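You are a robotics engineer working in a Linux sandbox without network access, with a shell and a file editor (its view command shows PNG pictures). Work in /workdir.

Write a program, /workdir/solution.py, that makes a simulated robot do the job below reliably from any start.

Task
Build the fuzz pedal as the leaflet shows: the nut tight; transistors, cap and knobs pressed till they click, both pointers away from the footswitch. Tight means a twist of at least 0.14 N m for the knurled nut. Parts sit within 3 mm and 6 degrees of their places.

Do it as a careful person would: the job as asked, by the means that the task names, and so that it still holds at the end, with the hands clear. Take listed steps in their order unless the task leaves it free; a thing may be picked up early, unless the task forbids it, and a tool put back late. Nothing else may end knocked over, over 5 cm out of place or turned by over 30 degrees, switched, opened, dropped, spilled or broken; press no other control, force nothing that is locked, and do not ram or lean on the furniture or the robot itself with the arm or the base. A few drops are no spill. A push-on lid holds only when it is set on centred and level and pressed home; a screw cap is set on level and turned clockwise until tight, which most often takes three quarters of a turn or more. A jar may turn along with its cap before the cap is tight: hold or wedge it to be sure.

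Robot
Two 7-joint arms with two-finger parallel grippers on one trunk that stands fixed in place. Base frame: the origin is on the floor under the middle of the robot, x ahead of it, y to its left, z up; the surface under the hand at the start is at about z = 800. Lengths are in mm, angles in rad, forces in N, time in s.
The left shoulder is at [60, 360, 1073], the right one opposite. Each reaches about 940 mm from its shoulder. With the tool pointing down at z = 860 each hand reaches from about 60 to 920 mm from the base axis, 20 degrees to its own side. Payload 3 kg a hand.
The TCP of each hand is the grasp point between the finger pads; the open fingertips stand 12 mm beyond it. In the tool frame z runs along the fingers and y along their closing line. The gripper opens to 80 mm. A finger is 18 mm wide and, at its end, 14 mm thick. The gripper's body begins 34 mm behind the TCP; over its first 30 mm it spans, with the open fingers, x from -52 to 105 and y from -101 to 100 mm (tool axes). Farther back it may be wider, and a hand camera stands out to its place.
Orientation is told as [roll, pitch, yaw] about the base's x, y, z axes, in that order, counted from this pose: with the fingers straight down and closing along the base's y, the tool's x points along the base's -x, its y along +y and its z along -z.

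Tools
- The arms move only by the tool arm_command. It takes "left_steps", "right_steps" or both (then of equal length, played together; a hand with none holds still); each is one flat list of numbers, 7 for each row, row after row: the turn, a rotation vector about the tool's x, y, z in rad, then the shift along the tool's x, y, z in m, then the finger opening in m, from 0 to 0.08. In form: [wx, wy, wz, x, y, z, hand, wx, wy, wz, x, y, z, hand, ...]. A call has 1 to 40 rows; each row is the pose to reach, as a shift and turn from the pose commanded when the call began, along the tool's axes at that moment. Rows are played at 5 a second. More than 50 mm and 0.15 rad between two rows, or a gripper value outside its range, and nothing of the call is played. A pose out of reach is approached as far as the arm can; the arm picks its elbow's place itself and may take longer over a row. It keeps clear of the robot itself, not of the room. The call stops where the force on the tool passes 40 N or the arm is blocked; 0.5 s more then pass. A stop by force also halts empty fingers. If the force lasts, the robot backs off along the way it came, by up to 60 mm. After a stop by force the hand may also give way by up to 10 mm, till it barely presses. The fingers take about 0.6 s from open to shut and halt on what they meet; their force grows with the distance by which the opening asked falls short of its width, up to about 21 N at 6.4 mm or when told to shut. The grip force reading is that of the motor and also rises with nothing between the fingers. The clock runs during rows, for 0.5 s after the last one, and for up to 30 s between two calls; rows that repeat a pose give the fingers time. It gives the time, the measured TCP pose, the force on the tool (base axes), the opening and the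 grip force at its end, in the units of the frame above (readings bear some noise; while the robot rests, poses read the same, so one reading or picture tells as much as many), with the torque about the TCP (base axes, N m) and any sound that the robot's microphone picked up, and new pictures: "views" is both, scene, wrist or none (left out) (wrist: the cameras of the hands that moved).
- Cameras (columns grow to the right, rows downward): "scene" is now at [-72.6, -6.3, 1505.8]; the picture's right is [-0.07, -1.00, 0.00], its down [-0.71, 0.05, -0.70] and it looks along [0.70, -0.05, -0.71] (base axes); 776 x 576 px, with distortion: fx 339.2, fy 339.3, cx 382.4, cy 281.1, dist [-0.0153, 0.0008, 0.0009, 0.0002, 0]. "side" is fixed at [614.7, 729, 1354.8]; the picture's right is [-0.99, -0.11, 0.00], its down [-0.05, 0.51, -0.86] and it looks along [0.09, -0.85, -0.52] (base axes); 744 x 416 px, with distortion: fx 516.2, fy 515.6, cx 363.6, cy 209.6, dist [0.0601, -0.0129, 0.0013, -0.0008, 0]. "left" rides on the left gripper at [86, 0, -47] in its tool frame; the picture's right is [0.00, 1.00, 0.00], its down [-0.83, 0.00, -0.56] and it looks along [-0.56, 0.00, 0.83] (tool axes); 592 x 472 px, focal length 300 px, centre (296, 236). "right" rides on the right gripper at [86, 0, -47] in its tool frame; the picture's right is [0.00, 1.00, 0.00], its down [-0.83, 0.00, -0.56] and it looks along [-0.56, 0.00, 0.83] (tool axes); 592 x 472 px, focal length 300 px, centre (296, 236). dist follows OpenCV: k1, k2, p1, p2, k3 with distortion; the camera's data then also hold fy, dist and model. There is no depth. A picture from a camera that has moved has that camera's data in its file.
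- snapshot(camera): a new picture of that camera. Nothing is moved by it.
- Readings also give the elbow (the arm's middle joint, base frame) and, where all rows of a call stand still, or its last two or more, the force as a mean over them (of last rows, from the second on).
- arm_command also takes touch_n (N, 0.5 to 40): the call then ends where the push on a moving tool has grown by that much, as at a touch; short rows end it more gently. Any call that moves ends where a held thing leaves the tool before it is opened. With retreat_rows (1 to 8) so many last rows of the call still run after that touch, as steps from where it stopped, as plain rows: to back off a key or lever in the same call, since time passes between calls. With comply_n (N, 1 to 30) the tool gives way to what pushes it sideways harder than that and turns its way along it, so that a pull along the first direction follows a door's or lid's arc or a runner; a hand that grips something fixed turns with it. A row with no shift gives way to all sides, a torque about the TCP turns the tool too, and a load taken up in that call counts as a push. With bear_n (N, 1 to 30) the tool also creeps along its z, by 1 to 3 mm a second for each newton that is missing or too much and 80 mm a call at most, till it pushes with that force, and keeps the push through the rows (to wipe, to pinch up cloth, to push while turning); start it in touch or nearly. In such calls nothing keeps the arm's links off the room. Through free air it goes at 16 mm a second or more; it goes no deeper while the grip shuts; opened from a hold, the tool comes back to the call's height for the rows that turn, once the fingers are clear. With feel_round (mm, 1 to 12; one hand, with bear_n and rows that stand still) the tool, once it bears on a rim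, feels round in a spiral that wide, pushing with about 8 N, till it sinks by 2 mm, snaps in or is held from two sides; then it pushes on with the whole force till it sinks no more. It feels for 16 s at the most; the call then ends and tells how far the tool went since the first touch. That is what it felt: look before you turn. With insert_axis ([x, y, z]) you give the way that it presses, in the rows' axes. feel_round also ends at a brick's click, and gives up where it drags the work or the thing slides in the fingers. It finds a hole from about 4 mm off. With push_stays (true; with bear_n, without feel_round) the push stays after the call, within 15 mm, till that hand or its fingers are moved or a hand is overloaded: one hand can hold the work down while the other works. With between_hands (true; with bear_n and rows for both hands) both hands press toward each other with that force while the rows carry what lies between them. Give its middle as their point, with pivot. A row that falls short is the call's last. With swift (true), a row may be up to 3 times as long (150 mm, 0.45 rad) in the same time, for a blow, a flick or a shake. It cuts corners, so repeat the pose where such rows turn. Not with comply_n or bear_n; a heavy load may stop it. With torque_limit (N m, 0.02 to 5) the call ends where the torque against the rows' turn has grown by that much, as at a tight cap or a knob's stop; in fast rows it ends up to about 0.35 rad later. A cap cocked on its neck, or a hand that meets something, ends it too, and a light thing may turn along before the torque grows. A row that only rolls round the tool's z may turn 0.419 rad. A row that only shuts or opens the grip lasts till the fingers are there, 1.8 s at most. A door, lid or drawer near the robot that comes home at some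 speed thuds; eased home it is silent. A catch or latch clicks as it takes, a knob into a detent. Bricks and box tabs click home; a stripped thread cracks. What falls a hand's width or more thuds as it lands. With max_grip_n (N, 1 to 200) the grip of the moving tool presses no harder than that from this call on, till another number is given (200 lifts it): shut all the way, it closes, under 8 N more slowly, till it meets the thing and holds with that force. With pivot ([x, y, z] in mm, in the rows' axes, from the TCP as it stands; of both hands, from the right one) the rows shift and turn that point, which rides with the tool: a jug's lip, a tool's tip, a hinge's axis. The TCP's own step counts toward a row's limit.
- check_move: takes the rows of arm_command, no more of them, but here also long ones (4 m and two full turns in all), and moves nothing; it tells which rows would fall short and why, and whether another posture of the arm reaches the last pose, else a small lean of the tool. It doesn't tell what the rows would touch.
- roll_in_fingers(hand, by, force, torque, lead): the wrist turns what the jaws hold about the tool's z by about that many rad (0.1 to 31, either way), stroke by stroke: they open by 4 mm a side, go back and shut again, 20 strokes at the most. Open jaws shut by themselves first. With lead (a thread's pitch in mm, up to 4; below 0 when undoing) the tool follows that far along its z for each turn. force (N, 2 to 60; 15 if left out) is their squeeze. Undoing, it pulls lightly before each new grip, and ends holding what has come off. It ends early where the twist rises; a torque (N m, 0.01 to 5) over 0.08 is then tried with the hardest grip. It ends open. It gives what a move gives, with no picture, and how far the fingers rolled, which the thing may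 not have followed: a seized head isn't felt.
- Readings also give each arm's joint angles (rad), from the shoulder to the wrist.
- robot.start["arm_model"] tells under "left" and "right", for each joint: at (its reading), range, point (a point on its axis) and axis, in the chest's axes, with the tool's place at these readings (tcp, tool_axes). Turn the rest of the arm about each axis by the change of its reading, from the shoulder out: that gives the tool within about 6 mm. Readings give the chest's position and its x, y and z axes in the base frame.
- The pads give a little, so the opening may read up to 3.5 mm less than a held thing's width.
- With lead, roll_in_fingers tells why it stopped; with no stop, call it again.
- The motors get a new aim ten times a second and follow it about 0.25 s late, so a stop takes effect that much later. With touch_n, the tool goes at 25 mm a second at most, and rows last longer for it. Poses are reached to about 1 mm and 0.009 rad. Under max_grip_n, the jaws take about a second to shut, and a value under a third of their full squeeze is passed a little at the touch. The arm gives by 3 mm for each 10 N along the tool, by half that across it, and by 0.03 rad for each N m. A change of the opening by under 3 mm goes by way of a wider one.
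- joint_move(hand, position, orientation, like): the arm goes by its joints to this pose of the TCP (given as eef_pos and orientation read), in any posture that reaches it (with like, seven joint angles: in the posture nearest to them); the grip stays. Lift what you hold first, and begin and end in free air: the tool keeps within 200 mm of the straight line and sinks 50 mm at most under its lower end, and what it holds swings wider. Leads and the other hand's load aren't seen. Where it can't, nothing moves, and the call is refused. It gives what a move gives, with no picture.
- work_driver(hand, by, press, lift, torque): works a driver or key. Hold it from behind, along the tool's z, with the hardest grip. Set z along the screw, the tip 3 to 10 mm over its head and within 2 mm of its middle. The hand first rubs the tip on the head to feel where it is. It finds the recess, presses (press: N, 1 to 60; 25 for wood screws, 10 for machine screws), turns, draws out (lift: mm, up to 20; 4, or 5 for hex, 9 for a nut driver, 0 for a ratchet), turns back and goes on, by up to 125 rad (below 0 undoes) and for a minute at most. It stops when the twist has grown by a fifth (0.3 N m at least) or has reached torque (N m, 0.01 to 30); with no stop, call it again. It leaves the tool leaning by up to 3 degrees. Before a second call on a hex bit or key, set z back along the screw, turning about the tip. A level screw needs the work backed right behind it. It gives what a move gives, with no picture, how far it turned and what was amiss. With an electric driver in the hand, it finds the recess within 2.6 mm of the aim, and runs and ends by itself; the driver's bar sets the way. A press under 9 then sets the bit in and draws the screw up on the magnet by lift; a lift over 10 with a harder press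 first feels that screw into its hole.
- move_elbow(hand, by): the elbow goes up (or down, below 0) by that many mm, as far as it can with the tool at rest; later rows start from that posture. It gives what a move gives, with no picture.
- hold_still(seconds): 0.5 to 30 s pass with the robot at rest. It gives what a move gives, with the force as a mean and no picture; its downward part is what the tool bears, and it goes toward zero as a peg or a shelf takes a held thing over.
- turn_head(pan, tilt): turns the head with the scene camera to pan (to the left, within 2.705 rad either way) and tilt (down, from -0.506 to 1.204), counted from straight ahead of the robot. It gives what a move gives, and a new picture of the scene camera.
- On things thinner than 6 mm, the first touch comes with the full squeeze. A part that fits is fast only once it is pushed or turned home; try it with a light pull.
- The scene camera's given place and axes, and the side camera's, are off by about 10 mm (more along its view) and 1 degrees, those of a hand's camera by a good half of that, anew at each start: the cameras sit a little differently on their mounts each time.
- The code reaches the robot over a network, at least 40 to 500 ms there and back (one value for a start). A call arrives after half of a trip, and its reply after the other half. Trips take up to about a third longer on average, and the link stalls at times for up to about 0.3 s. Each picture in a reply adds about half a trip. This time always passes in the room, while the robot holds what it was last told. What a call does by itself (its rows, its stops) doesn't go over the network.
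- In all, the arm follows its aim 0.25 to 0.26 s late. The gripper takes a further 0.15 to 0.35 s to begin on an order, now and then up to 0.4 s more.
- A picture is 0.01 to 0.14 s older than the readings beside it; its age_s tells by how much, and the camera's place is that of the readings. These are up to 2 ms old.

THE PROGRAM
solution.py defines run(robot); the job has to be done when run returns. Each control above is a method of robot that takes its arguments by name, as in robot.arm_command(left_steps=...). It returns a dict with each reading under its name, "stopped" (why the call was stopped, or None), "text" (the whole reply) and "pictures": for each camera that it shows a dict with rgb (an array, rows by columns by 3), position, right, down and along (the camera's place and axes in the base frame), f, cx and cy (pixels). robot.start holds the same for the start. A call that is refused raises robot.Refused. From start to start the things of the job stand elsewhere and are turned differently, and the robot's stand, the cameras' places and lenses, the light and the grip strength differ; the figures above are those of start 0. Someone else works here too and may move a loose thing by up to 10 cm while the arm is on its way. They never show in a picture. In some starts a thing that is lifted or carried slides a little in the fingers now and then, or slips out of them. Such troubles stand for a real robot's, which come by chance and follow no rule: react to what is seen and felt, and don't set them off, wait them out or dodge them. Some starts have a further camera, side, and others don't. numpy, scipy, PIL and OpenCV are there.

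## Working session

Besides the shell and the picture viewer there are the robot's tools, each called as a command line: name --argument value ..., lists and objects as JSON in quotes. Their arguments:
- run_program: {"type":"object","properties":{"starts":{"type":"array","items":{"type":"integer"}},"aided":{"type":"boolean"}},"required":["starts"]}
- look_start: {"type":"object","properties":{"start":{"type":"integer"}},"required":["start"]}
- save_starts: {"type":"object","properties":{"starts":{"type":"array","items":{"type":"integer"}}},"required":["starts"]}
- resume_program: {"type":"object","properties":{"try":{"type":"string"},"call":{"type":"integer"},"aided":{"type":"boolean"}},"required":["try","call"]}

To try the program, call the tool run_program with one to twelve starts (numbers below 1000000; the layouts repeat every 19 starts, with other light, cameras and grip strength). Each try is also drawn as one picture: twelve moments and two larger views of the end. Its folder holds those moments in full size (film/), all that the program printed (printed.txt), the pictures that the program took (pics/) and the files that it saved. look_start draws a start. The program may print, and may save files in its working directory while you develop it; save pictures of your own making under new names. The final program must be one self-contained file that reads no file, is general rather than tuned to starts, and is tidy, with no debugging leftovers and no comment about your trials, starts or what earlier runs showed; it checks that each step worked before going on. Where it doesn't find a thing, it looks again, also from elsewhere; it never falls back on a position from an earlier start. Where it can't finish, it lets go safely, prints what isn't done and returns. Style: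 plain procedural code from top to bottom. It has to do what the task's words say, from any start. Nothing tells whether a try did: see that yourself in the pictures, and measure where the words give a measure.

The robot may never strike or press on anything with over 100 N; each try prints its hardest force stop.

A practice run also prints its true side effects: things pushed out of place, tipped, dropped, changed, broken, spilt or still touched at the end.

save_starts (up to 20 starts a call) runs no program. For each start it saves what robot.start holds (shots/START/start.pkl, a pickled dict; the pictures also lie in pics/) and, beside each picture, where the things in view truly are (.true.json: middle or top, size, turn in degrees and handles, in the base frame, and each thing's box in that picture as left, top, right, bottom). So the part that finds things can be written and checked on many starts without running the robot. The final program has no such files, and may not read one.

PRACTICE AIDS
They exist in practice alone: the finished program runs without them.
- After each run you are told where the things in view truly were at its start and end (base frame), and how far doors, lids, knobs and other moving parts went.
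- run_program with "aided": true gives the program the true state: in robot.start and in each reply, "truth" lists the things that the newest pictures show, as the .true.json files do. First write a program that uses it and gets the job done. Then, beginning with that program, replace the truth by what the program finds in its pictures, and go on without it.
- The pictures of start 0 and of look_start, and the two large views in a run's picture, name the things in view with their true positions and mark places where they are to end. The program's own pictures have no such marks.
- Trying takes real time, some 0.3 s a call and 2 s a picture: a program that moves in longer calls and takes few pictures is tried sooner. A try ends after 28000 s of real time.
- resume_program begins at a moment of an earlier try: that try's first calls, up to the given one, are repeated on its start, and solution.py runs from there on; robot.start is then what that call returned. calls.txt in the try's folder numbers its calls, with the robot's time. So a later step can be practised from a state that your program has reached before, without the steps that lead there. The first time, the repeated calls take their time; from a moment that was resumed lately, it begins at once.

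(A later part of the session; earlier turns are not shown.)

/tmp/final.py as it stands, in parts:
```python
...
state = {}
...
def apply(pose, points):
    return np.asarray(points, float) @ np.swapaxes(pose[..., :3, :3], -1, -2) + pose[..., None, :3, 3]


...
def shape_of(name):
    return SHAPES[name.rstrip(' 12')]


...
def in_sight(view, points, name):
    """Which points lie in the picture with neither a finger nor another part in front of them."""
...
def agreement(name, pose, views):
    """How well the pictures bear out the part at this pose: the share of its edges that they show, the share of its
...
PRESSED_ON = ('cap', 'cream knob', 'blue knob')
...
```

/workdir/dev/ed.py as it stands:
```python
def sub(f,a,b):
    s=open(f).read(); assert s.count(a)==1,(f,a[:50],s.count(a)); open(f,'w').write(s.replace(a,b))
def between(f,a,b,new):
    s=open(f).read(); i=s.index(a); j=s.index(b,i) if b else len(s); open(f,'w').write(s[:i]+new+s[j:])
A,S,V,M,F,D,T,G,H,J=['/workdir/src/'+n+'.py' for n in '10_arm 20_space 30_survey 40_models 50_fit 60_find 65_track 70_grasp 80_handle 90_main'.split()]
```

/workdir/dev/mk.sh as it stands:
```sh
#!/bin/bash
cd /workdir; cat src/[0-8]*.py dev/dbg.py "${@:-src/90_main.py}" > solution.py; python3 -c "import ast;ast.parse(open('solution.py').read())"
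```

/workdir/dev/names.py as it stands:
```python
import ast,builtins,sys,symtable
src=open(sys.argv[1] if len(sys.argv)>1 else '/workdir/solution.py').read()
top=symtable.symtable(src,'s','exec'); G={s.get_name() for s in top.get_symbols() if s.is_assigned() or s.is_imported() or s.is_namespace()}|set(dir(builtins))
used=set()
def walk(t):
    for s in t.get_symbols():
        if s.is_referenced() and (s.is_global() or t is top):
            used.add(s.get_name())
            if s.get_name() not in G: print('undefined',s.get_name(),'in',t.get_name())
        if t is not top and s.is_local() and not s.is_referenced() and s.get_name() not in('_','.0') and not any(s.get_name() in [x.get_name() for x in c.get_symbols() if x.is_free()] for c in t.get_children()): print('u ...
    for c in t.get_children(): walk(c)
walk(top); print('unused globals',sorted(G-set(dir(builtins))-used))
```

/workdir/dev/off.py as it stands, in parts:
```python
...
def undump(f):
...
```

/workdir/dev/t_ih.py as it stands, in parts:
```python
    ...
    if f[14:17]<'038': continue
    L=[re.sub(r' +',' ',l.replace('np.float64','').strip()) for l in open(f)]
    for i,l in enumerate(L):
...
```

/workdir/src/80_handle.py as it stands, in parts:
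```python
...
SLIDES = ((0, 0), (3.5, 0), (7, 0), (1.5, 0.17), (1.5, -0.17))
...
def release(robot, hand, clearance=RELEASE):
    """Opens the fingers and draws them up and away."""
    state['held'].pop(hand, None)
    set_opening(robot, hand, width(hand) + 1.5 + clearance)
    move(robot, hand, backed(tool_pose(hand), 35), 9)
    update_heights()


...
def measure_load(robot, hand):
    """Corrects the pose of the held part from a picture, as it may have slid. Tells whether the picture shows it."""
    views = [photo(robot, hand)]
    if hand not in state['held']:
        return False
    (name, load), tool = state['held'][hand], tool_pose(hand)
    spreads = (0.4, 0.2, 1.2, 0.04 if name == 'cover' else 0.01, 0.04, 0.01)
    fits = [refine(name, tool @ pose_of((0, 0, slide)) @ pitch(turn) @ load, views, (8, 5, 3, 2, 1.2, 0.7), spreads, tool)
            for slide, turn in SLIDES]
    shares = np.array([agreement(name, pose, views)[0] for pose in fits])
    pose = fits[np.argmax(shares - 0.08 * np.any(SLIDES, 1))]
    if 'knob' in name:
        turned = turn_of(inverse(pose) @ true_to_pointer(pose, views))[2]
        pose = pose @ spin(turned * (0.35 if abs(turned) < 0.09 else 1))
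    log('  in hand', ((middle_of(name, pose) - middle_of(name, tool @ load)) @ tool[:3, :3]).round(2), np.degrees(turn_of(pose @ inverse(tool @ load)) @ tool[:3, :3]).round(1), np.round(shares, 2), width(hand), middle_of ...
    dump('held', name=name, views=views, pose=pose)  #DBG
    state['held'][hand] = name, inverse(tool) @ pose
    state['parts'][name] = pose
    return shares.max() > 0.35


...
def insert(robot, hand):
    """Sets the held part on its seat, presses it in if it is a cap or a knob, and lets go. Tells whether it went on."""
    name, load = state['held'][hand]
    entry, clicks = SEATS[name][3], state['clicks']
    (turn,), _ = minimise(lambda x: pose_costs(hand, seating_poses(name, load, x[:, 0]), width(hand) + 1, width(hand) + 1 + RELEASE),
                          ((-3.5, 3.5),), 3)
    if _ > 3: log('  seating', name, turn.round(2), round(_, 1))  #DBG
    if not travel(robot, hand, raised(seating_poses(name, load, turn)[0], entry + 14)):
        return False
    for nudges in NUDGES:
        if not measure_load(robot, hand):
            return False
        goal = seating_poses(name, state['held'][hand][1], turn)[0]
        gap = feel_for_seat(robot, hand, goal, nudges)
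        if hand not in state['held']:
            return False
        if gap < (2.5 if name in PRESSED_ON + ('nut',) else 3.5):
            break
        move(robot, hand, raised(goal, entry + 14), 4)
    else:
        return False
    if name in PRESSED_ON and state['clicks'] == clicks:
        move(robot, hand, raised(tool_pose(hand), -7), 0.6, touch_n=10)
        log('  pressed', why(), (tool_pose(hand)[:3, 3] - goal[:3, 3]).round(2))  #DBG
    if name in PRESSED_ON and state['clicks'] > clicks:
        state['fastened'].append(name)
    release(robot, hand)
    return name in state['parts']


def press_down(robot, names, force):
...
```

View /workdir/dev/m.png

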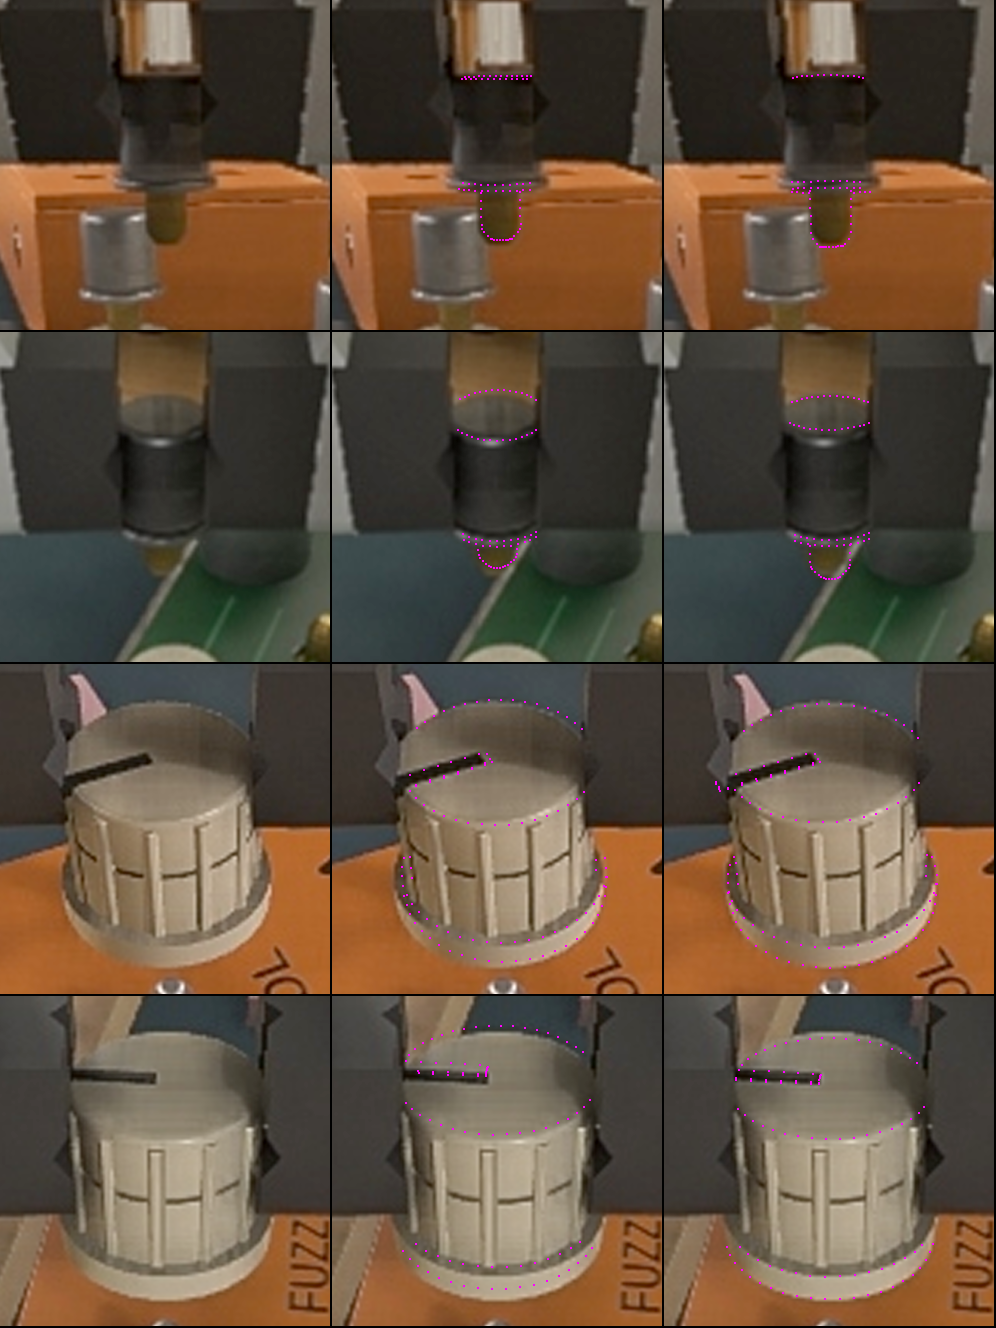

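```bash
cd /workdir && python3 - <<'E'
exec(open('/workdir/dev/ed.py').read())
sub(H,"pose = fits[np.argmax(shares - 0.08 * np.any(SLIDES, 1))]","pose = fits[np.argmax(shares - np.not_equal(SLIDES, 0) @ (0.08, 0.13))]")
E
grep -B12 -A14 "seating cream" runs/043_start344/log.txt | grep -v "dump\|elbow" | sed 's/np.float64//g; s/  */ /g' | cut -c1-150;  awk '$1>=1150 && $1<=1330' runs/043_start307/log.txt | grep -v "dump\|elbow" | sed 's/np.float64//g; s/  */ /g' | cut -c1-130
```

```text
1808 pressed stopped in row 12 TOUCH [-0.3 -0.01 -1.25]
1822 assembly 0.68 [-0.1 -0.8 -0.5] [766.1 -51.7 812. ] 0.4 1 
1822 inspect cap [-0.3 0.8 -1.3] [ 0.7 0.9 -78.4] [ 0.84 0.8 374.27 0. ] True 
1822 STEP fit_part cream knob 0
1837 locate cream knob [641.6 -5.1 808.5] tilt 0 yaw -34.6 [ 0.67 0.65 338.82] off [-0.1 -0.7 0. ] 
1837 plan cream knob ('right', 'seat', 0.9, 19.8, 34, 6)
1848 over cream knob [ 0.73 0.81 115.05 0. ] 0.52
1853 down None [0.0, 0.5, -0.2] 1.03
1859 grip right 19.8 18.3 40.7
1861 seating cream knob [-2.76] 59.5
1867 in hand [1.8 0.07 1.79] [-0.1 2.1 -1.6] [0.43 0.67 0.31 0.7 0.39] 18.1 [818.9 -36.4 886.9] 
1873 lowered stopped in row 7 (TOUCH [1.31 0.7 9.8 ] 
1878 heard: snap
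1878 peck stopped in row 17 TOUCH [-1.82 -1. -0.2 ] 
1891 assembly 0.6 [-0.2 0.4 -0.4] [765.9 -51.3 812. ] 0.4 1 
1891 inspect cream knob [-0.1 -0. -1.1] [-1.3 0.3 -0. ] [ 0.71 0.66 353.01 0. ] True 
1891 STEP fit_part blue knob 0
1916 locate blue knob [806.8 234.1 807.8] tilt 0 yaw 177.4 [ 0.75 0.91 542.05] off [ 0. 0.2 -0.7] 
1916 plan blue knob ('left', 'rest', 5.2, 19.8, 34, 2)
1923 over blue knob [ 0.76 0.85 127.14 0. ] 0.29
1151 in hand [0.02 0.13 0.43] [-0.1 0.2 -0. ] [0.85 0.84 0.26 0.74 0.66] 20.9 [654.7 99.2 901. ] 
1159 lowered None [ 0.19 -0.1 -0.09] 
1161 pressed stopped in row 10 TOUCH [ 0.27 0.2 -0.09]
1163 heard: snap
1185 assembly 0.68 [ 0.1 -0.1 0.1] [715.6 96.7 812. ] -1.9 1 
1185 inspect cap [0.2 0.5 0.1] [ 0.6 -0.6 49.2] [ 0.77 0.74 317.48 0. ] True 
1185 STEP press_home cap 0
1185 press ('cap',) right (array([[0. , 0.47]]), 4.612504666590488e-08)
1204 pressed stopped in row 9 (TOUCH [-0.59 0.05 -3.94] [-0.3, -1.1, -0.4]
1209 pressed stopped in row 14 TOUCH [ 0.21 0.05 -4.04] [0.0, -0.5, 0.4]
1216 pressed stopped in row 24 TOUCH [ 0.21 0.15 -3.94] [0.3, 0.2, 0.5]
1239 assembly 0.68 [ 0.2 0.1 -0.1] [715.8 96.8 812. ] -2.0 1 
1239 inspect cap [0.2 0.5 0. ] [ 0.3 -2.2 47. ] [ 0.76 0.74 316.03 0. ] True 
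1239 STEP press_home cap 1
1239 press ('cap',) left (array([[-0. , 0.71]]), 2.557268958201869e-09)
1252 pressed stopped in row 9 (TOUCH [ 0.38 -0.13 -3.82] [-0.4, 0.7, 0.2]
1257 pressed stopped in row 13 TOUCH [ 0.18 1.27 -4.02] [0.7, -0.1, 1.6]
1264 pressed stopped in row 27 TOUCH [ 0.38 0.37 -3.62] [-2.0, -0.2, 0.2]
1280 assembly 0.66 [ 0.3 -0.1 -0.1] [716.1 96.6 812. ] -1.9 1 
1280 inspect cap [-0.4 0.5 0.2] [ 0.9 0.6 51.9] [ 0.73 0.71 295.73 0. ] True 
1280 STEP press_home cap 2
1280 press ('cap',) left (array([[-0. , 0.76]]), 8.245475038571128e-10)
1298 pressed stopped in row 9 (TOUCH [ 0.03 -0.27 -4.05] [0.3, 0.4, 1.1]
1302 pressed stopped in row 13 TOUCH [ 1.03 0.43 -3.75] [0.5, -0.7, -0.1]
1311 pressed stopped in row 33 TOUCH [ 1.13 -1.07 -3.95] [0.0, 0.7, 3.9]
1324 assembly 0.68 [ 0.4 -0.2 -0.3] [716.5 96.4 812. ] -2.0 1 
1324 inspect cap [-0.5 0.4 0.2] [ 0.1 2.6 49.6] [ 0.68 0.72 285.2 0. ] True 
1324 STEP fit_part cream knob 0
```

```bash
cd /workdir && python3 - <<'E'
exec(open('/workdir/dev/ed.py').read())
sub(H,'''    if name in PRESSED_ON and state['clicks'] > clicks:
        state['fastened'].append(name)
    release(robot, hand)
''','''    release(robot, hand)
    if name in PRESSED_ON and state['clicks'] > clicks:
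        state['fastened'].append(name)
''')
E
dev/mk.sh; python3 dev/names.py | grep undefined; cat > /tmp/t.py <<'E'
exec(open('/workdir/dev/off.py').read())
import glob
r=[]
for f in sorted(glob.glob('/workdir/runs/043_start3[12][0-4]/d*_over_*.pkl')):
    d=undump(f); name=d['name']; v=d['views'][0]; pose=state['parts'][name]
    r.append((round(in_sight(v, apply(pose, shape_of(name)['corners']), name).mean(),2),round(agreement(name,d['pose'],[v])[0],2),f[23:]))
for x in sorted(r)[:22]: print(*x)
print(len(r))
E
OMP_NUM_THREADS=1 python3 /tmp/t.py
```

```text
0.0 0.0 322/d063_over_cap.pkl
0.0 0.0 322/d066_over_cap.pkl
0.0 0.0 322/d069_over_cap.pkl
0.0 0.0 322/d072_over_cap.pkl
0.0 0.0 322/d075_over_cap.pkl
0.0 0.0 322/d078_over_cap.pkl
0.0 0.0 322/d081_over_cap.pkl
0.0 0.0 322/d084_over_cap.pkl
0.0 0.0 322/d087_over_cap.pkl
0.0 0.0 322/d090_over_cap.pkl
0.0 0.0 322/d093_over_cap.pkl
0.0 0.0 322/d096_over_cap.pkl
0.0 0.0 322/d099_over_cap.pkl
0.0 0.0 322/d102_over_cap.pkl
0.09 0.75 313/d049_over_creamknob.pkl
0.14 0.67 322/d014_over_transistor1.pkl
0.95 0.62 322/d025_over_transistor1.pkl
0.95 0.66 322/d037_over_transistor2.pkl
0.95 0.69 322/d017_over_transistor1.pkl
0.98 0.83 313/d036_over_cover.pkl
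0.99 0.69 312/d036_over_creamknob.pkl
0.99 0.7 312/d021_over_cover.pkl
88
```

run_program --starts '[315,316,317,319,320,321,323,324,337,341,327,326]'

```text
start 315: the program ran to its end; ended at 1475 s after 865 calls; force stops 0; side effects: none; picture: runs/046_start315/film.png
truly, at the start (base frame, mm): fuzz circuit board middle [659.0, -150.0, 840.0], turned -90.0 degrees; nine volt battery middle [588.0, -279.0, 820.0], turned 163.0 degrees; pedal cover middle [574.0, 53.0, 829.0], turned 110.0 degrees; germanium transistor middle [495.0, -92.0, 808.0], turned 33.0 degrees; germanium transistor middle [759.0, 21.0, 808.0], turned 75.0 degrees; knurled nut middle [579.0, -136.0, 817.0], turned 166.0 degrees; footswitch cap middle [749.0, -130.0, 806.0], turned 164.0 degrees; pointer knob middle [502.0, 183.0, 813.0], turned 162.0 degrees; pointer knob middle [728.0, 198.0, 808.0], turned 63.0 degrees; jack plug middle [768.0, -215.0, 807.0], turned -90.0 degrees; jack plug middle [768.0, -175.0, 807.0], turned -90.0 degrees; pedal base middle [615.0, -50.0, 846.0], turned -90.0 degrees; jack plug middle [768.0, -310.0, 807.0], turned -90.0 degrees; pedal work board middle [615.0, -50.0, 810.0], turned -90.0 degrees; cable tester in socket middle [822.0, -80.0, 841.0], turned to 0.0 degrees (shut 0.0, open 30.0); jack plug middle [768.0, -350.0, 807.0], turned -90.0 degrees
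truly, at the end (base frame, mm): fuzz circuit board middle [651.0, -45.0, 846.0], turned -90.0 degrees; nine volt battery middle [591.0, -43.0, 828.0], turned -91.0 degrees; pedal cover middle [618.0, -44.0, 837.0], turned -90.0 degrees; germanium transistor middle [635.0, -31.0, 838.0], turned 44.0 degrees; germanium transistor middle [635.0, -59.0, 837.0], turned 92.0 degrees; knurled nut middle [558.0, -45.0, 859.0], turned 172.0 degrees; footswitch cap middle [558.0, -44.0, 880.0], turned 94.0 degrees; pointer knob middle [672.0, -30.0, 864.0], turned -90.0 degrees; pointer knob middle [672.0, -59.0, 864.0], turned -91.0 degrees; fuzz pedal leaflet middle [615.0, -535.0, 933.0], turned -90.0 degrees
truly, parts that move: cable tester in socket turns from 0 (shut) to 30 (open) degrees: 0 at the start, 0 to 0 on the way, 0 at the end; cable tester out socket turns from 0 (shut) to 30 (open) degrees: 0 at the start, 0 to 0 on the way, 0 at the end; cable tester test button slides from 0 (shut) to 3 (open) mm: -0 at the start, -0 to -0 on the way, -0 at the end
The pedal is built.

start 316: the program ran to its end; ended at 1276 s after 656 calls; force stops 0; side effects: none; picture: runs/046_start316/film.png
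truly, at the start (base frame, mm): fuzz circuit board middle [759.0, -150.0, 840.0], turned -90.0 degrees; nine volt battery middle [589.0, -162.0, 813.0], turned -107.0 degrees; pedal cover middle [715.0, 55.0, 829.0], turned -90.0 degrees; germanium transistor middle [846.0, 34.0, 808.0], turned 65.0 degrees; germanium transistor middle [847.0, -268.0, 808.0], turned -2.0 degrees; knurled nut middle [844.0, -106.0, 805.0], turned 109.0 degrees; footswitch cap middle [598.0, -277.0, 806.0], turned 31.0 degrees; pointer knob middle [597.0, 137.0, 808.0], turned -28.0 degrees; pointer knob middle [603.0, -15.0, 808.0], turned -40.0 degrees; pedal base middle [715.0, -50.0, 846.0], turned -90.0 degrees; hook-up wire middle [860.0, 138.0, 802.0], turned -90.0 degrees; fuzz pedal leaflet middle [715.0, -535.0, 933.0], turned -90.0 degrees; pedal work board middle [715.0, -50.0, 810.0], turned -90.0 degrees; soldering iron middle [965.0, 270.0, 848.0], turned -90.0 degrees; pedal circuit board middle [915.0, 140.0, 810.0], turned -90.0 degrees; cable tester out socket middle [922.0, 20.0, 841.0], turned to 0.0 degrees (shut 0.0, open 30.0)
truly, at the end (base frame, mm): fuzz circuit board middle [746.0, -45.0, 846.0], turned -87.0 degrees; nine volt battery middle [686.0, -48.0, 828.0], turned -87.0 degrees; pedal cover middle [713.0, -47.0, 837.0], turned -87.0 degrees; germanium transistor middle [730.0, -32.0, 838.0], turned 115.0 degrees; knurled nut middle [654.0, -50.0, 859.0], turned -26.0 degrees; footswitch cap middle [654.0, -50.0, 878.0], turned 143.0 degrees; pointer knob middle [767.0, -29.0, 864.0], turned -88.0 degrees; pointer knob middle [769.0, -58.0, 864.0], turned -87.0 degrees
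truly, parts that move: cable tester out socket turns from 0 (shut) to 30 (open) degrees: 0 at the start, 0 to 0 on the way, 0 at the end; cable tester test button slides from 0 (shut) to 3 (open) mm: -0 at the start, -0 to -0 on the way, -0 at the end; cable tester in socket turns from 0 (shut) to 30 (open) degrees: 0 at the start, 0 to 0 on the way, 0 at the end
The pedal is built.

start 317: the program ran to its end; ended at 1460 s after 726 calls; force stops 0; side effects: none; picture: runs/046_start317/film.png
truly, at the start (base frame, mm): fuzz circuit board middle [709.0, -100.0, 840.0], turned -90.0 degrees; nine volt battery middle [592.0, -235.0, 820.0], turned -31.0 degrees; pedal cover middle [737.0, 248.0, 829.0], turned 0.0 degrees; germanium transistor middle [617.0, 100.0, 820.0], turned -170.0 degrees; germanium transistor middle [773.0, -185.0, 808.0], turned -82.0 degrees; knurled nut middle [543.0, 37.0, 805.0], turned 116.0 degrees; footswitch cap middle [654.0, -162.0, 818.0], turned 45.0 degrees; pointer knob middle [777.0, 48.0, 814.0], turned -49.0 degrees; pointer knob middle [580.0, 197.0, 820.0], turned -118.0 degrees; pedal base middle [665.0, 0.0, 846.0], turned -90.0 degrees; fuzz pedal leaflet middle [665.0, -485.0, 933.0], turned -90.0 degrees; pedal work board middle [665.0, 0.0, 810.0], turned -90.0 degrees; hook-up wire middle [810.0, 188.0, 802.0], turned -90.0 degrees; jack plug middle [818.0, -165.0, 807.0], turned -90.0 degrees; jack plug middle [818.0, -260.0, 807.0], turned -90.0 degrees; soldering iron middle [915.0, 320.0, 848.0], turned -90.0 degrees
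truly, at the end (base frame, mm): fuzz circuit board middle [700.0, 1.0, 846.0], turned -92.0 degrees; nine volt battery middle [640.0, -1.0, 828.0], turned -90.0 degrees; pedal cover middle [668.0, -1.0, 837.0], turned -90.0 degrees; germanium transistor middle [685.0, 15.0, 838.0], turned -70.0 degrees; germanium transistor middle [684.0, -13.0, 838.0], turned 145.0 degrees; knurled nut middle [607.0, 1.0, 859.0], turned 172.0 degrees; footswitch cap middle [607.0, 1.0, 878.0], turned 51.0 degrees; pointer knob middle [722.0, 15.0, 864.0], turned -92.0 degrees; pointer knob middle [721.0, -14.0, 864.0], turned -91.0 degrees; fuzz pedal leaflet middle [665.0, -485.0, 933.0], turned -90.0 degrees
truly, parts that move: cable tester out socket turns from 0 (shut) to 30 (open) degrees: 0 at the start, 0 to 0 on the way, 0 at the end; cable tester test button slides from 0 (shut) to 3 (open) mm: -0 at the start, -0 to -0 on the way, -0 at the end; cable tester in socket turns from 0 (shut) to 30 (open) degrees: 0 at the start, 0 to 0 on the way, 0 at the end
The pedal is built.

start 319: the program ran to its end; ended at 1932 s after 1074 calls; force stops 0; side effects: none; picture: runs/046_start319/film.png
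truly, at the start (base frame, mm): fuzz circuit board middle [759.0, -50.0, 840.0], turned -90.0 degrees; nine volt battery middle [919.0, -82.0, 816.0], turned 68.0 degrees; pedal cover middle [814.0, 205.0, 829.0], turned -7.0 degrees; germanium transistor middle [682.0, -181.0, 820.0], turned 168.0 degrees; germanium transistor middle [730.0, -182.0, 820.0], turned 125.0 degrees; knurled nut middle [706.0, 234.0, 817.0], turned -171.0 degrees; footswitch cap middle [605.0, 48.0, 812.0], turned 122.0 degrees; pointer knob middle [720.0, 281.0, 820.0], turned -1.0 degrees; pointer knob middle [830.0, 14.0, 810.0], turned 99.0 degrees; fuzz pedal leaflet middle [715.0, -435.0, 933.0], turned -90.0 degrees; pedal base middle [715.0, 50.0, 846.0], turned -90.0 degrees; pedal work board middle [715.0, 50.0, 810.0], turned -90.0 degrees; jack plug middle [868.0, -250.0, 807.0], turned -90.0 degrees; jack plug middle [868.0, -210.0, 807.0], turned -90.0 degrees; cell tester middle [900.0, -370.0, 814.0], turned -90.0 degrees; cable tester out socket middle [922.0, 120.0, 841.0], turned to 0.0 degrees (shut 0.0, open 30.0)
truly, at the end (base frame, mm): fuzz circuit board middle [748.0, 47.0, 846.0], turned -91.0 degrees; nine volt battery middle [687.0, 49.0, 828.0], turned -92.0 degrees; pedal cover middle [716.0, 48.0, 837.0], turned -92.0 degrees; germanium transistor middle [733.0, 33.0, 838.0], turned 179.0 degrees; germanium transistor middle [733.0, 61.0, 838.0], turned 102.0 degrees; knurled nut middle [656.0, 50.0, 859.0], turned 168.0 degrees; footswitch cap middle [656.0, 50.0, 878.0], turned 1.0 degrees; pointer knob middle [770.0, 61.0, 864.0], turned -90.0 degrees; pointer knob middle [770.0, 32.0, 864.0], turned -91.0 degrees
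truly, parts that move: cable tester out socket turns from 0 (shut) to 30 (open) degrees: 0 at the start, 0 to 0 on the way, 0 at the end; cable tester test button slides from 0 (shut) to 3 (open) mm: -0 at the start, -0 to -0 on the way, -0 at the end; cable tester in socket turns from 0 (shut) to 30 (open) degrees: 0 at the start, 0 to 0 on the way, 0 at the end
The pedal is built.

start 320: the program ran to its end; ended at 1374 s after 672 calls; force stops 0; side effects: none; picture: runs/046_start320/film.png
truly, at the start (base frame, mm): fuzz circuit board middle [759.0, -150.0, 840.0], turned -90.0 degrees; nine volt battery middle [657.0, -284.0, 820.0], turned 136.0 degrees; pedal cover middle [755.0, 59.0, 829.0], turned 93.0 degrees; germanium transistor middle [825.0, -271.0, 808.0], turned -30.0 degrees; germanium transistor middle [762.0, 6.0, 820.0], turned -50.0 degrees; knurled nut middle [798.0, 266.0, 805.0], turned -144.0 degrees; footswitch cap middle [593.0, -11.0, 806.0], turned 90.0 degrees; pointer knob middle [645.0, 184.0, 820.0], turned 37.0 degrees; pointer knob middle [780.0, 132.0, 820.0], turned 120.0 degrees; fuzz pedal leaflet middle [715.0, -535.0, 933.0], turned -90.0 degrees; pedal base middle [715.0, -50.0, 846.0], turned -90.0 degrees; hook-up wire middle [860.0, 138.0, 802.0], turned -90.0 degrees; pedal work board middle [715.0, -50.0, 810.0], turned -90.0 degrees; jack plug middle [868.0, -310.0, 807.0], turned -90.0 degrees; jack plug middle [868.0, -350.0, 807.0], turned -90.0 degrees
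truly, at the end (base frame, mm): fuzz circuit board middle [750.0, -49.0, 846.0], turned -90.0 degrees; nine volt battery middle [690.0, -51.0, 828.0], turned -90.0 degrees; pedal cover middle [717.0, -50.0, 837.0], turned -89.0 degrees; germanium transistor middle [734.0, -63.0, 837.0], turned -49.0 degrees; knurled nut middle [657.0, -50.0, 859.0], turned 124.0 degrees; footswitch cap middle [657.0, -50.0, 878.0], turned 17.0 degrees; pointer knob middle [771.0, -34.0, 864.0], turned -90.0 degrees; pointer knob middle [771.0, -63.0, 864.0], turned -89.0 degrees
truly, parts that move: cable tester out socket turns from 0 (shut) to 30 (open) degrees: 0 at the start, 0 to 0 on the way, 0 at the end; cable tester test button slides from 0 (shut) to 3 (open) mm: -0 at the start, -0 to -0 on the way, -0 at the end; cable tester in socket turns from 0 (shut) to 30 (open) degrees: 0 at the start, 0 to 0 on the way, 0 at the end; soldering station heat knob turns from 0 (shut) to 120 (open) degrees: 0 at the start, 0 to 0 on the way, 0 at the end
The pedal is built.

start 321: the program ran to its end; ended at 1410 s after 761 calls; force stops 0; side effects: none; picture: runs/046_start321/film.png
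truly, at the start (base frame, mm): fuzz circuit board middle [659.0, -150.0, 840.0], turned -90.0 degrees; nine volt battery middle [745.0, -198.0, 808.0], turned -171.0 degrees; pedal cover middle [615.0, 55.0, 829.0], turned -90.0 degrees; germanium transistor middle [679.0, -197.0, 820.0], turned -163.0 degrees; germanium transistor middle [611.0, -250.0, 820.0], turned -26.0 degrees; knurled nut middle [628.0, 254.0, 805.0], turned 144.0 degrees; footswitch cap middle [560.0, -179.0, 818.0], turned -75.0 degrees; pointer knob middle [644.0, 152.0, 820.0], turned -155.0 degrees; pointer knob middle [729.0, 77.0, 808.0], turned 157.0 degrees; fuzz pedal leaflet middle [615.0, -535.0, 933.0], turned -90.0 degrees; pedal base middle [615.0, -50.0, 846.0], turned -90.0 degrees; pedal work board middle [615.0, -50.0, 810.0], turned -90.0 degrees; jack plug middle [768.0, -310.0, 807.0], turned -90.0 degrees; jack plug middle [768.0, -350.0, 807.0], turned -90.0 degrees; hook-up wire middle [760.0, 138.0, 802.0], turned -90.0 degrees; jack plug middle [768.0, -215.0, 807.0], turned -90.0 degrees
truly, at the end (base frame, mm): fuzz circuit board middle [647.0, -50.0, 846.0], turned -90.0 degrees; nine volt battery middle [586.0, -49.0, 828.0], turned -92.0 degrees; pedal cover middle [614.0, -49.0, 837.0], turned -91.0 degrees; germanium transistor middle [631.0, -64.0, 837.0], turned 80.0 degrees; knurled nut middle [554.0, -48.0, 859.0], turned 48.0 degrees; footswitch cap middle [554.0, -48.0, 880.0], turned -152.0 degrees; pointer knob middle [668.0, -35.0, 864.0], turned -90.0 degrees; pointer knob middle [668.0, -64.0, 864.0], turned -92.0 degrees; fuzz pedal leaflet middle [615.0, -535.0, 933.0], turned -90.0 degrees
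truly, parts that move: cable tester out socket turns from 0 (shut) to 30 (open) degrees: 0 at the start, 0 to 0 on the way, 0 at the end; cable tester test button slides from 0 (shut) to 3 (open) mm: -0 at the start, -0 to -0 on the way, -0 at the end; cable tester in socket turns from 0 (shut) to 30 (open) degrees: 0 at the start, 0 to 0 on the way, 0 at the end
The pedal is built.

start 323: the program ran to its end; ended at 1281 s after 744 calls; force stops 0; side effects: none; picture: runs/046_start323/film.png
truly, at the start (base frame, mm): fuzz circuit board middle [659.0, -100.0, 840.0], turned -90.0 degrees; nine volt battery middle [777.0, -156.0, 816.0], turned -79.0 degrees; pedal cover middle [615.0, 105.0, 829.0], turned -90.0 degrees; germanium transistor middle [556.0, -246.0, 820.0], turned 81.0 degrees; germanium transistor middle [509.0, 32.0, 808.0], turned 86.0 degrees; knurled nut middle [730.0, 124.0, 805.0], turned 60.0 degrees; footswitch cap middle [491.0, 107.0, 806.0], turned 45.0 degrees; pointer knob middle [729.0, 248.0, 808.0], turned -48.0 degrees; pointer knob middle [753.0, 76.0, 808.0], turned -98.0 degrees; pedal base middle [615.0, 0.0, 846.0], turned -90.0 degrees; pedal work board middle [615.0, 0.0, 810.0], turned -90.0 degrees; jack plug middle [765.0, -95.0, 807.0], turned -74.0 degrees; soldering iron middle [865.0, 320.0, 848.0], turned -90.0 degrees; jack plug middle [776.0, -133.0, 807.0], turned -74.0 degrees; hook-up wire middle [760.0, 188.0, 802.0], turned -90.0 degrees; jack plug middle [768.0, -260.0, 807.0], turned -90.0 degrees
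truly, at the end (base frame, mm): fuzz circuit board middle [649.0, -1.0, 846.0], turned -90.0 degrees; nine volt battery middle [588.0, -1.0, 828.0], turned -89.0 degrees; pedal cover middle [617.0, -1.0, 837.0], turned -89.0 degrees; knurled nut middle [556.0, -1.0, 859.0], turned 124.0 degrees; footswitch cap middle [556.0, -1.0, 878.0], turned -49.0 degrees; pointer knob middle [670.0, 14.0, 864.0], turned -89.0 degrees; pointer knob middle [670.0, -15.0, 864.0], turned -89.0 degrees; fuzz pedal leaflet middle [615.0, -485.0, 933.0], turned -90.0 degrees
truly, parts that move: cable tester out socket turns from 0 (shut) to 30 (open) degrees: 0 at the start, 0 to 0 on the way, 0 at the end; cable tester test button slides from 0 (shut) to 3 (open) mm: -0 at the start, -0 to -0 on the way, -0 at the end; cable tester in socket turns from 0 (shut) to 30 (open) degrees: 0 at the start, 0 to 0 on the way, 0 at the end
The pedal is built.

start 324: the program ran to its end; ended at 998 s after 607 calls; force stops 0; side effects: none; picture: runs/046_start324/film.png
truly, at the start (base frame, mm): fuzz circuit board middle [759.0, -150.0, 840.0], turned -90.0 degrees; nine volt battery middle [805.0, -217.0, 820.0], turned -10.0 degrees; pedal cover middle [715.0, 55.0, 829.0], turned -90.0 degrees; germanium transistor middle [621.0, -137.0, 820.0], turned -4.0 degrees; germanium transistor middle [642.0, -171.0, 820.0], turned -155.0 degrees; knurled nut middle [753.0, 209.0, 817.0], turned 42.0 degrees; footswitch cap middle [849.0, -15.0, 806.0], turned -18.0 degrees; pointer knob middle [595.0, 180.0, 808.0], turned 56.0 degrees; pointer knob middle [787.0, 137.0, 820.0], turned -75.0 degrees; pedal base middle [715.0, -50.0, 846.0], turned -90.0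 degrees; pedal work board middle [715.0, -50.0, 810.0], turned -90.0 degrees; fuzz pedal leaflet middle [715.0, -535.0, 933.0], turned -90.0 degrees; jack plug middle [868.0, -215.0, 807.0], turned -90.0 degrees; jack plug middle [868.0, -175.0, 807.0], turned -90.0 degrees; jack plug middle [868.0, -310.0, 807.0], turned -90.0 degrees; hook-up wire middle [860.0, 138.0, 802.0], turned -90.0 degrees
truly, at the end (base frame, mm): fuzz circuit board middle [748.0, -52.0, 846.0], turned -91.0 degrees; nine volt battery middle [688.0, -53.0, 828.0], turned -88.0 degrees; pedal cover middle [715.0, -52.0, 837.0], turned -89.0 degrees; germanium transistor middle [733.0, -65.0, 837.0], turned -27.0 degrees; knurled nut middle [656.0, -52.0, 859.0], turned 57.0 degrees; footswitch cap middle [656.0, -52.0, 878.0], turned 167.0 degrees; pointer knob middle [770.0, -37.0, 864.0], turned -90.0 degrees; pointer knob middle [770.0, -66.0, 864.0], turned -90.0 degrees
truly, parts that move: cable tester out socket turns from 0 (shut) to 30 (open) degrees: 0 at the start, 0 to 0 on the way, 0 at the end; cable tester test button slides from 0 (shut) to 3 (open) mm: -0 at the start, -0 to -0 on the way, -0 at the end; cable tester in socket turns from 0 (shut) to 30 (open) degrees: 0 at the start, 0 to 0 on the way, 0 at the end
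The pedal is built.

start 337: the program ran to its end; ended at 1904 s after 826 calls; force stops 0; side effects: none; picture: runs/046_start337/film.png
truly, at the start (base frame, mm): fuzz circuit board middle [759.0, -50.0, 840.0], turned -90.0 degrees; nine volt battery middle [896.0, -50.0, 808.0], turned 81.0 degrees; pedal cover middle [715.0, 155.0, 829.0], turned -90.0 degrees; germanium transistor middle [877.0, -175.0, 806.0], turned 135.0 degrees; germanium transistor middle [591.0, 112.0, 808.0], turned -84.0 degrees; knurled nut middle [763.0, 255.0, 817.0], turned 46.0 degrees; footswitch cap middle [601.0, -116.0, 806.0], turned -40.0 degrees; pointer knob middle [721.0, 333.0, 808.0], turned -56.0 degrees; pointer knob middle [592.0, -29.0, 810.0], turned -72.0 degrees; fuzz pedal leaflet middle [715.0, -435.0, 933.0], turned -90.0 degrees; pedal base middle [715.0, 50.0, 846.0], turned -90.0 degrees; pedal work board middle [715.0, 50.0, 810.0], turned -90.0 degrees
truly, at the end (base frame, mm): fuzz circuit board middle [748.0, 50.0, 846.0], turned -90.0 degrees; nine volt battery middle [900.0, -22.0, 808.0], turned 86.0 degrees; pedal cover middle [715.0, 155.0, 829.0], turned -90.0 degrees; germanium transistor middle [732.0, 64.0, 837.0], turned 166.0 degrees; germanium transistor middle [732.0, 36.0, 838.0], turned -14.0 degrees; knurled nut middle [763.0, 255.0, 817.0], turned 46.0 degrees; footswitch cap middle [601.0, -116.0, 806.0], turned -40.0 degrees; pointer knob middle [721.0, 333.0, 808.0], turned -56.0 degrees; pointer knob middle [592.0, -29.0, 810.0], turned -72.0 degrees
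truly, parts that move: cable tester test button slides from 0 (shut) to 3 (open) mm: -0 at the start, -0 to -0 on the way, -0 at the end; cable tester out socket turns from 0 (shut) to 30 (open) degrees: 0 at the start, 0 to 0 on the way, 0 at the end; cable tester in socket turns from 0 (shut) to 30 (open) degrees: 0 at the start, 0 to 0 on the way, 0 at the end
Stopped, as the battery could not be fitted. Not done: battery, cover, nut, cap, cream knob, blue knob.

start 341: the program ran to its end; ended at 1684 s after 928 calls; force stops 0; side effects: none; picture: runs/046_start341/film.png
truly, at the start (base frame, mm): fuzz circuit board middle [809.0, -100.0, 840.0], turned -90.0 degrees; nine volt battery middle [725.0, 110.0, 820.0], turned 75.0 degrees; pedal cover middle [811.0, 149.0, 829.0], turned 178.0 degrees; germanium transistor middle [761.0, -57.0, 820.0], turned -100.0 degrees; germanium transistor middle [769.0, -250.0, 820.0], turned -179.0 degrees; knurled nut middle [897.0, 233.0, 805.0], turned -30.0 degrees; footswitch cap middle [888.0, -4.0, 806.0], turned -105.0 degrees; pointer knob middle [712.0, 190.0, 820.0], turned 55.0 degrees; pointer knob middle [653.0, 54.0, 814.0], turned -178.0 degrees; fuzz pedal leaflet middle [765.0, -485.0, 933.0], turned -90.0 degrees; pedal base middle [765.0, 0.0, 846.0], turned -90.0 degrees; pedal work board middle [765.0, 0.0, 810.0], turned -90.0 degrees
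truly, at the end (base frame, mm): fuzz circuit board middle [798.0, -1.0, 846.0], turned -90.0 degrees; nine volt battery middle [737.0, -3.0, 828.0], turned -88.0 degrees; pedal cover middle [766.0, -2.0, 837.0], turned -89.0 degrees; germanium transistor middle [783.0, 13.0, 837.0], turned -131.0 degrees; germanium transistor middle [783.0, -15.0, 837.0], turned 135.0 degrees; knurled nut middle [705.0, -3.0, 859.0], turned -131.0 degrees; footswitch cap middle [705.0, -3.0, 878.0], turned -81.0 degrees; pointer knob middle [820.0, 14.0, 864.0], turned -87.0 degrees; pointer knob middle [820.0, -15.0, 864.0], turned -89.0 degrees
truly, parts that move: cable tester test button slides from 0 (shut) to 3 (open) mm: -0 at the start, -0 to -0 on the way, -0 at the end; cable tester out socket turns from 0 (shut) to 30 (open) degrees: 0 at the start, 0 to 0 on the way, 0 at the end; cable tester in socket turns from 0 (shut) to 30 (open) degrees: 0 at the start, 0 to 0 on the way, 0 at the end
The pedal is built.

start 327: the program ran to its end; ended at 1356 s after 756 calls; force stops 0; side effects: none; picture: runs/046_start327/film.png
truly, at the start (base frame, mm): fuzz circuit board middle [809.0, -100.0, 840.0], turned -90.0 degrees; nine volt battery middle [881.0, -195.0, 816.0], turned -28.0 degrees; pedal cover middle [765.0, 105.0, 829.0], turned -90.0 degrees; germanium transistor middle [656.0, -50.0, 808.0], turned -18.0 degrees; germanium transistor middle [848.0, -242.0, 820.0], turned 42.0 degrees; knurled nut middle [888.0, -6.0, 805.0], turned -90.0 degrees; footswitch cap middle [749.0, -211.0, 818.0], turned 115.0 degrees; pointer knob middle [890.0, 152.0, 808.0], turned -23.0 degrees; pointer knob middle [642.0, 81.0, 810.0],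 turned 95.0 degrees; pedal base middle [765.0, 0.0, 846.0], turned -90.0 degrees; pedal work board middle [765.0, 0.0, 810.0], turned -90.0 degrees; hook-up wire middle [910.0, 189.0, 802.0], turned -90.0 degrees; fuzz pedal leaflet middle [765.0, -485.0, 933.0], turned -90.0 degrees; cable tester out socket middle [972.0, 70.0, 841.0], turned to 0.0 degrees (shut 0.0, open 30.0); cable tester test button middle [962.0, 20.0, 842.0], slid to -0.0 (shut 0.0, open 3.0); pedal circuit board middle [965.0, 190.0, 810.0], turned -90.0 degrees
truly, at the end (base frame, mm): fuzz circuit board middle [798.0, 0.0, 846.0], turned -91.0 degrees; nine volt battery middle [738.0, 0.0, 828.0], turned -90.0 degrees; pedal cover middle [766.0, 0.0, 837.0], turned -91.0 degrees; germanium transistor middle [782.0, -14.0, 838.0], turned 40.0 degrees; germanium transistor middle [783.0, 14.0, 837.0], turned 114.0 degrees; knurled nut middle [706.0, 1.0, 859.0], turned -56.0 degrees; footswitch cap middle [706.0, 1.0, 880.0], turned -87.0 degrees; pointer knob middle [820.0, 14.0, 864.0], turned -90.0 degrees; pointer knob middle [819.0, -15.0, 864.0], turned -90.0 degrees
truly, parts that move: cable tester out socket turns from 0 (shut) to 30 (open) degrees: 0 at the start, 0 to 0 on the way, 0 at the end; cable tester test button slides from 0 (shut) to 3 (open) mm: -0 at the start, -0 to -0 on the way, -0 at the end; cable tester in socket turns from 0 (shut) to 30 (open) degrees: 0 at the start, 0 to 0 on the way, 0 at the end
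The pedal is built.

start 326: the program ran to its end; ended at 1263 s after 656 calls; force stops 0; side effects: none; picture: runs/046_start326/film.png
truly, at the start (base frame, mm): fuzz circuit board middle [760.0, 0.0, 840.0], turned -90.0 degrees; nine volt battery middle [863.0, -18.0, 814.0], turned -54.0 degrees; pedal cover middle [715.0, 205.0, 829.0], turned -90.0 degrees; germanium transistor middle [667.0, -47.0, 820.0], turned -56.0 degrees; germanium transistor middle [857.0, 124.0, 808.0], turned 90.0 degrees; knurled nut middle [726.0, 400.0, 805.0], turned 57.0 degrees; footswitch cap middle [625.0, -29.0, 818.0], turned 0.0 degrees; pointer knob middle [844.0, 198.0, 808.0], turned 72.0 degrees; pointer knob middle [677.0, 390.0, 808.0], turned -60.0 degrees; fuzz pedal leaflet middle [715.0, -385.0, 933.0], turned -90.0 degrees; jack plug middle [864.0, -175.0, 807.0], turned -81.0 degrees; jack plug middle [868.0, -199.0, 807.0], turned -88.0 degrees; jack plug middle [864.0, -51.0, 807.0], turned -127.0 degrees; pedal base middle [715.0, 100.0, 846.0], turned -90.0 degrees; pedal work board middle [715.0, 100.0, 810.0], turned -90.0 degrees; jack plug middle [889.0, -19.0, 807.0], turned -128.0 degrees
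truly, at the end (base frame, mm): fuzz circuit board middle [748.0, 99.0, 846.0], turned -90.0 degrees; nine volt battery middle [688.0, 99.0, 828.0], turned -91.0 degrees; pedal cover middle [715.0, 99.0, 837.0], turned -91.0 degrees; germanium transistor middle [733.0, 113.0, 837.0], turned -81.0 degrees; germanium transistor middle [733.0, 85.0, 837.0], turned 149.0 degrees; knurled nut middle [656.0, 100.0, 859.0], turned 17.0 degrees; footswitch cap middle [656.0, 100.0, 878.0], turned 53.0 degrees; pointer knob middle [770.0, 113.0, 864.0], turned -89.0 degrees; pointer knob middle [770.0, 84.0, 864.0], turned -91.0 degrees
truly, parts that move: cable tester test button slides from 0 (shut) to 3 (open) mm: -0 at the start, -0 to -0 on the way, -0 at the end; cable tester in socket turns from 0 (shut) to 30 (open) degrees: 0 at the start, 0 to 0 on the way, 0 at the end; cable tester out socket turns from 0 (shut) to 30 (open) degrees: 0 at the start, 0 to 0 on the way, 0 at the end
The pedal is built.
```

```bash
cd /workdir; cp -r src dev/src_ctx13b; W=140 dev/A 046_start337 | grep -v "meeting\|offered\|taking" | head -64; for d in runs/046_*; do echo $d snaps $(grep "heard" $d/log.txt | grep -o snap | wc -l) drops $(grep -c DROP $d/log.txt) thuds $(grep -c thud $d/log.txt) $(grep "inspect transistor" $d/log.txt | tail -2 | sed 's/  */ /g' | cut -d']' -f1 | cut -d'[' -f2 | tr '\n' ';'); done
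```

```text
== 046_start337
314 plan transistor 1 ('right', 'rest', 14.7, 15.0, 28, 50)
335 GROUND stopped in row 7 (TOUCH [-0.3, 0.0, 0.9] [-0.3 -0.1 -1.2] 799.8
340 grip right 15.0 10.3 21.0
342 set down transistor 1 [-49.53 -84.76 -0.46 0.41] 0.8 77
362 STEP fit_part transistor 1 1
397 plan transistor 1 ('right', 'pass', 2.4, 4.2, 18, 3)
645 plan battery ('right', 'rest', 24.7, 25.6, 47, 46)
645 SHOVE battery right 10.9 [889. -96. 821.] [ 0.59 -0.11 -0.8 ] [ 2. 22. 0.]
670 behind 2.4
674 shoved None [891. -72. 825.]
675 STEP fit_part battery 1
687 locate battery [899.8 -34.7 807.9] tilt 0 yaw -107.4 [ 0.69 0.65 605.57] off [ 2.8 -5.1 -0. ]
716 plan battery ('right', 'rest', 17.7, 25.6, 45, 51)
716 SHOVE battery right 16.8 [893. -81. 819.] [ 0.64 -0.03 -0.77] [ 2. 30. 0.]
751 behind 4.1
754 shoved stopped in row 9 (TOUCH [894. -67. 824.]
756 STEP fit_part battery 2
769 locate battery [900. -29.7 807.9] tilt 0 yaw -103.4 [ 0.69 0.64 588.57] off [-0.9 -7.2 -0. ]
798 plan battery ('right', 'rest', 26.3, 25.6, 46, 52)
798 SHOVE battery right 66.7 [891. -75. 819.] [ 0.64 -0.06 -0.77] [ 2. 25. 0.]
821 HARD right in row 23 (right hand): the arm was blocked; the commanded pose is now the measured one [881. -29. 927.] [-0.1, 0.0, 0.9] 46.
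821 travel right stopped in row 23 (right hand): the arm was blocked; the commanded pose is now the measure 85.8 [893. -38. 848.] [881. -29.
821 STEP fit_part battery 3
872 plan battery ('right', 'rest', 28.6, 25.6, 46, 52)
872 SHOVE battery right 69.7 [887. -74. 820.] [ 0.61 -0.05 -0.79] [ 6. 21. 0.]
896 HARD right in row 23 (right hand): the arm was blocked; the commanded pose is now the measured one [886. -34. 929.] [0.3, 0.2, 0.4] 46.0
896 travel right stopped in row 23 (right hand): the arm was blocked; the commanded pose is now the measure 86.1 [894. -37. 849.] [886. -34.
896 STEP fit_part battery 4
947 plan battery ('right', 'rest', 30.9, 25.6, 45, 52)
947 SHOVE battery right 15.8 [894. -77. 820.] [ 0.61 0.03 -0.79] [ 1. 29. 0.]
979 behind 2.1
982 shoved stopped in row 7 (TOUCH [894. -66. 824.]
984 STEP fit_part battery 5
1001 locate battery [899.2 -26.2 807.9] tilt 0 yaw -99.6 [ 0.7 0.64 587.16] off [-1.6 -5.8 0. ]
1029 NO PLAN battery 50.0
1029 plan battery False
1029 SHOVE battery right 11.9 [911. -70. 821.] [ 0.65 0.1 -0.76] [-10. 20. 0.]
1067 behind 8.1
1069 STEP fit_part battery 6
1220 NO PLAN battery 50.0
1220 plan battery False
1220 SHOVE battery right 12.2 [909. -70. 821.] [ 0.65 0.07 -0.76] [-9. 20. 0.]
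1262 behind 7.8
1266 shoved stopped in row 8 (TOUCH [905. -59. 831.]
1267 STEP fit_part battery 7
1289 locate battery [899.4 -25.6 807.9] tilt 0 yaw -100.5 [ 0.8 0.72 783.03] off [ 4.1 -10. 0. ]
1319 NO PLAN battery 50.0
1319 plan battery False
1319 SHOVE battery right 12.3 [910. -70. 821.] [ 0.64 0.1 -0.76] [-9. 20. 0.]
1358 behind 7.3
1361 shoved stopped in row 8 (TOUCH [904. -57. 831.]
1363 STEP fit_part battery 8
1383 locate battery [901.7 -24.9 808. ] tilt 0 yaw -96.3 [ 0.75 0.72 715.16] off [ 7.8 -11. 0. ]
1411 NO PLAN battery 50.0
1411 plan battery False
1411 SHOVE battery right 12.7 [911. -71. 821.] [ 0.64 0.13 -0.76] [-8. 21. 0.]
1448 behind 7.0
1451 shoved stopped in row 8 (TOUCH [906. -57. 831.]
1453 STEP fit_part battery 9
1467 locate battery [902.9 -24.3 807.9] tilt 0 yaw -92.1 [ 0.66 0.65 560.67] off [ 5.9 -11.5 -0. ]
1494 NO PLAN battery 50.0
1494 plan battery False
1494 SHOVE battery right 12.8 [912. -71. 821.] [ 0.65 0.11 -0.75] [-8. 21. 0.]
runs/046_start315 snaps 5 drops 0 thuds 0 -0.5 0.4 -5.4; 0.2 0.3 -5.7;
runs/046_start316 snaps 5 drops 0 thuds 0 -0.7 0.2 -5. ; 0.1 -0.1 -5.3;
runs/046_start317 snaps 5 drops 0 thuds 0 -0.8 -0.5 -5.3;-0.3 -0.6 -5.3;
runs/046_start319 snaps 5 drops 3 thuds 0 0.6 -0.8 -4.4; 0.8 0.1 -4.7;
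runs/046_start320 snaps 5 drops 1 thuds 0 -0.5 0.3 -5.8;-0.2 0.7 -5.6;
runs/046_start321 snaps 5 drops 0 thuds 0 -0.2 0.8 -5.6; 0.2 0.2 -5.7;
runs/046_start323 snaps 5 drops 0 thuds 0 0.8 -1. -5.9; 0.1 -1.6 -5.6;
runs/046_start324 snaps 5 drops 0 thuds 0 0.5 0.7 -4.7; 0.5 0.4 -4.7;
runs/046_start326 snaps 5 drops 0 thuds 0 0.8 -0.8 -5.1; 1. -0.5 -5.1;
runs/046_start327 snaps 5 drops 0 thuds 0 -0.3 -0.2 -4.2; 0.5 -1.1 -3.8;
runs/046_start337 snaps 2 drops 0 thuds 0 0.6 0.3 -4.6; 0.5 1.1 -4.6;
runs/046_start341 snaps 5 drops 2 thuds 1 1.2 -0.3 -5.1; 1. 0.7 -5.4;
```

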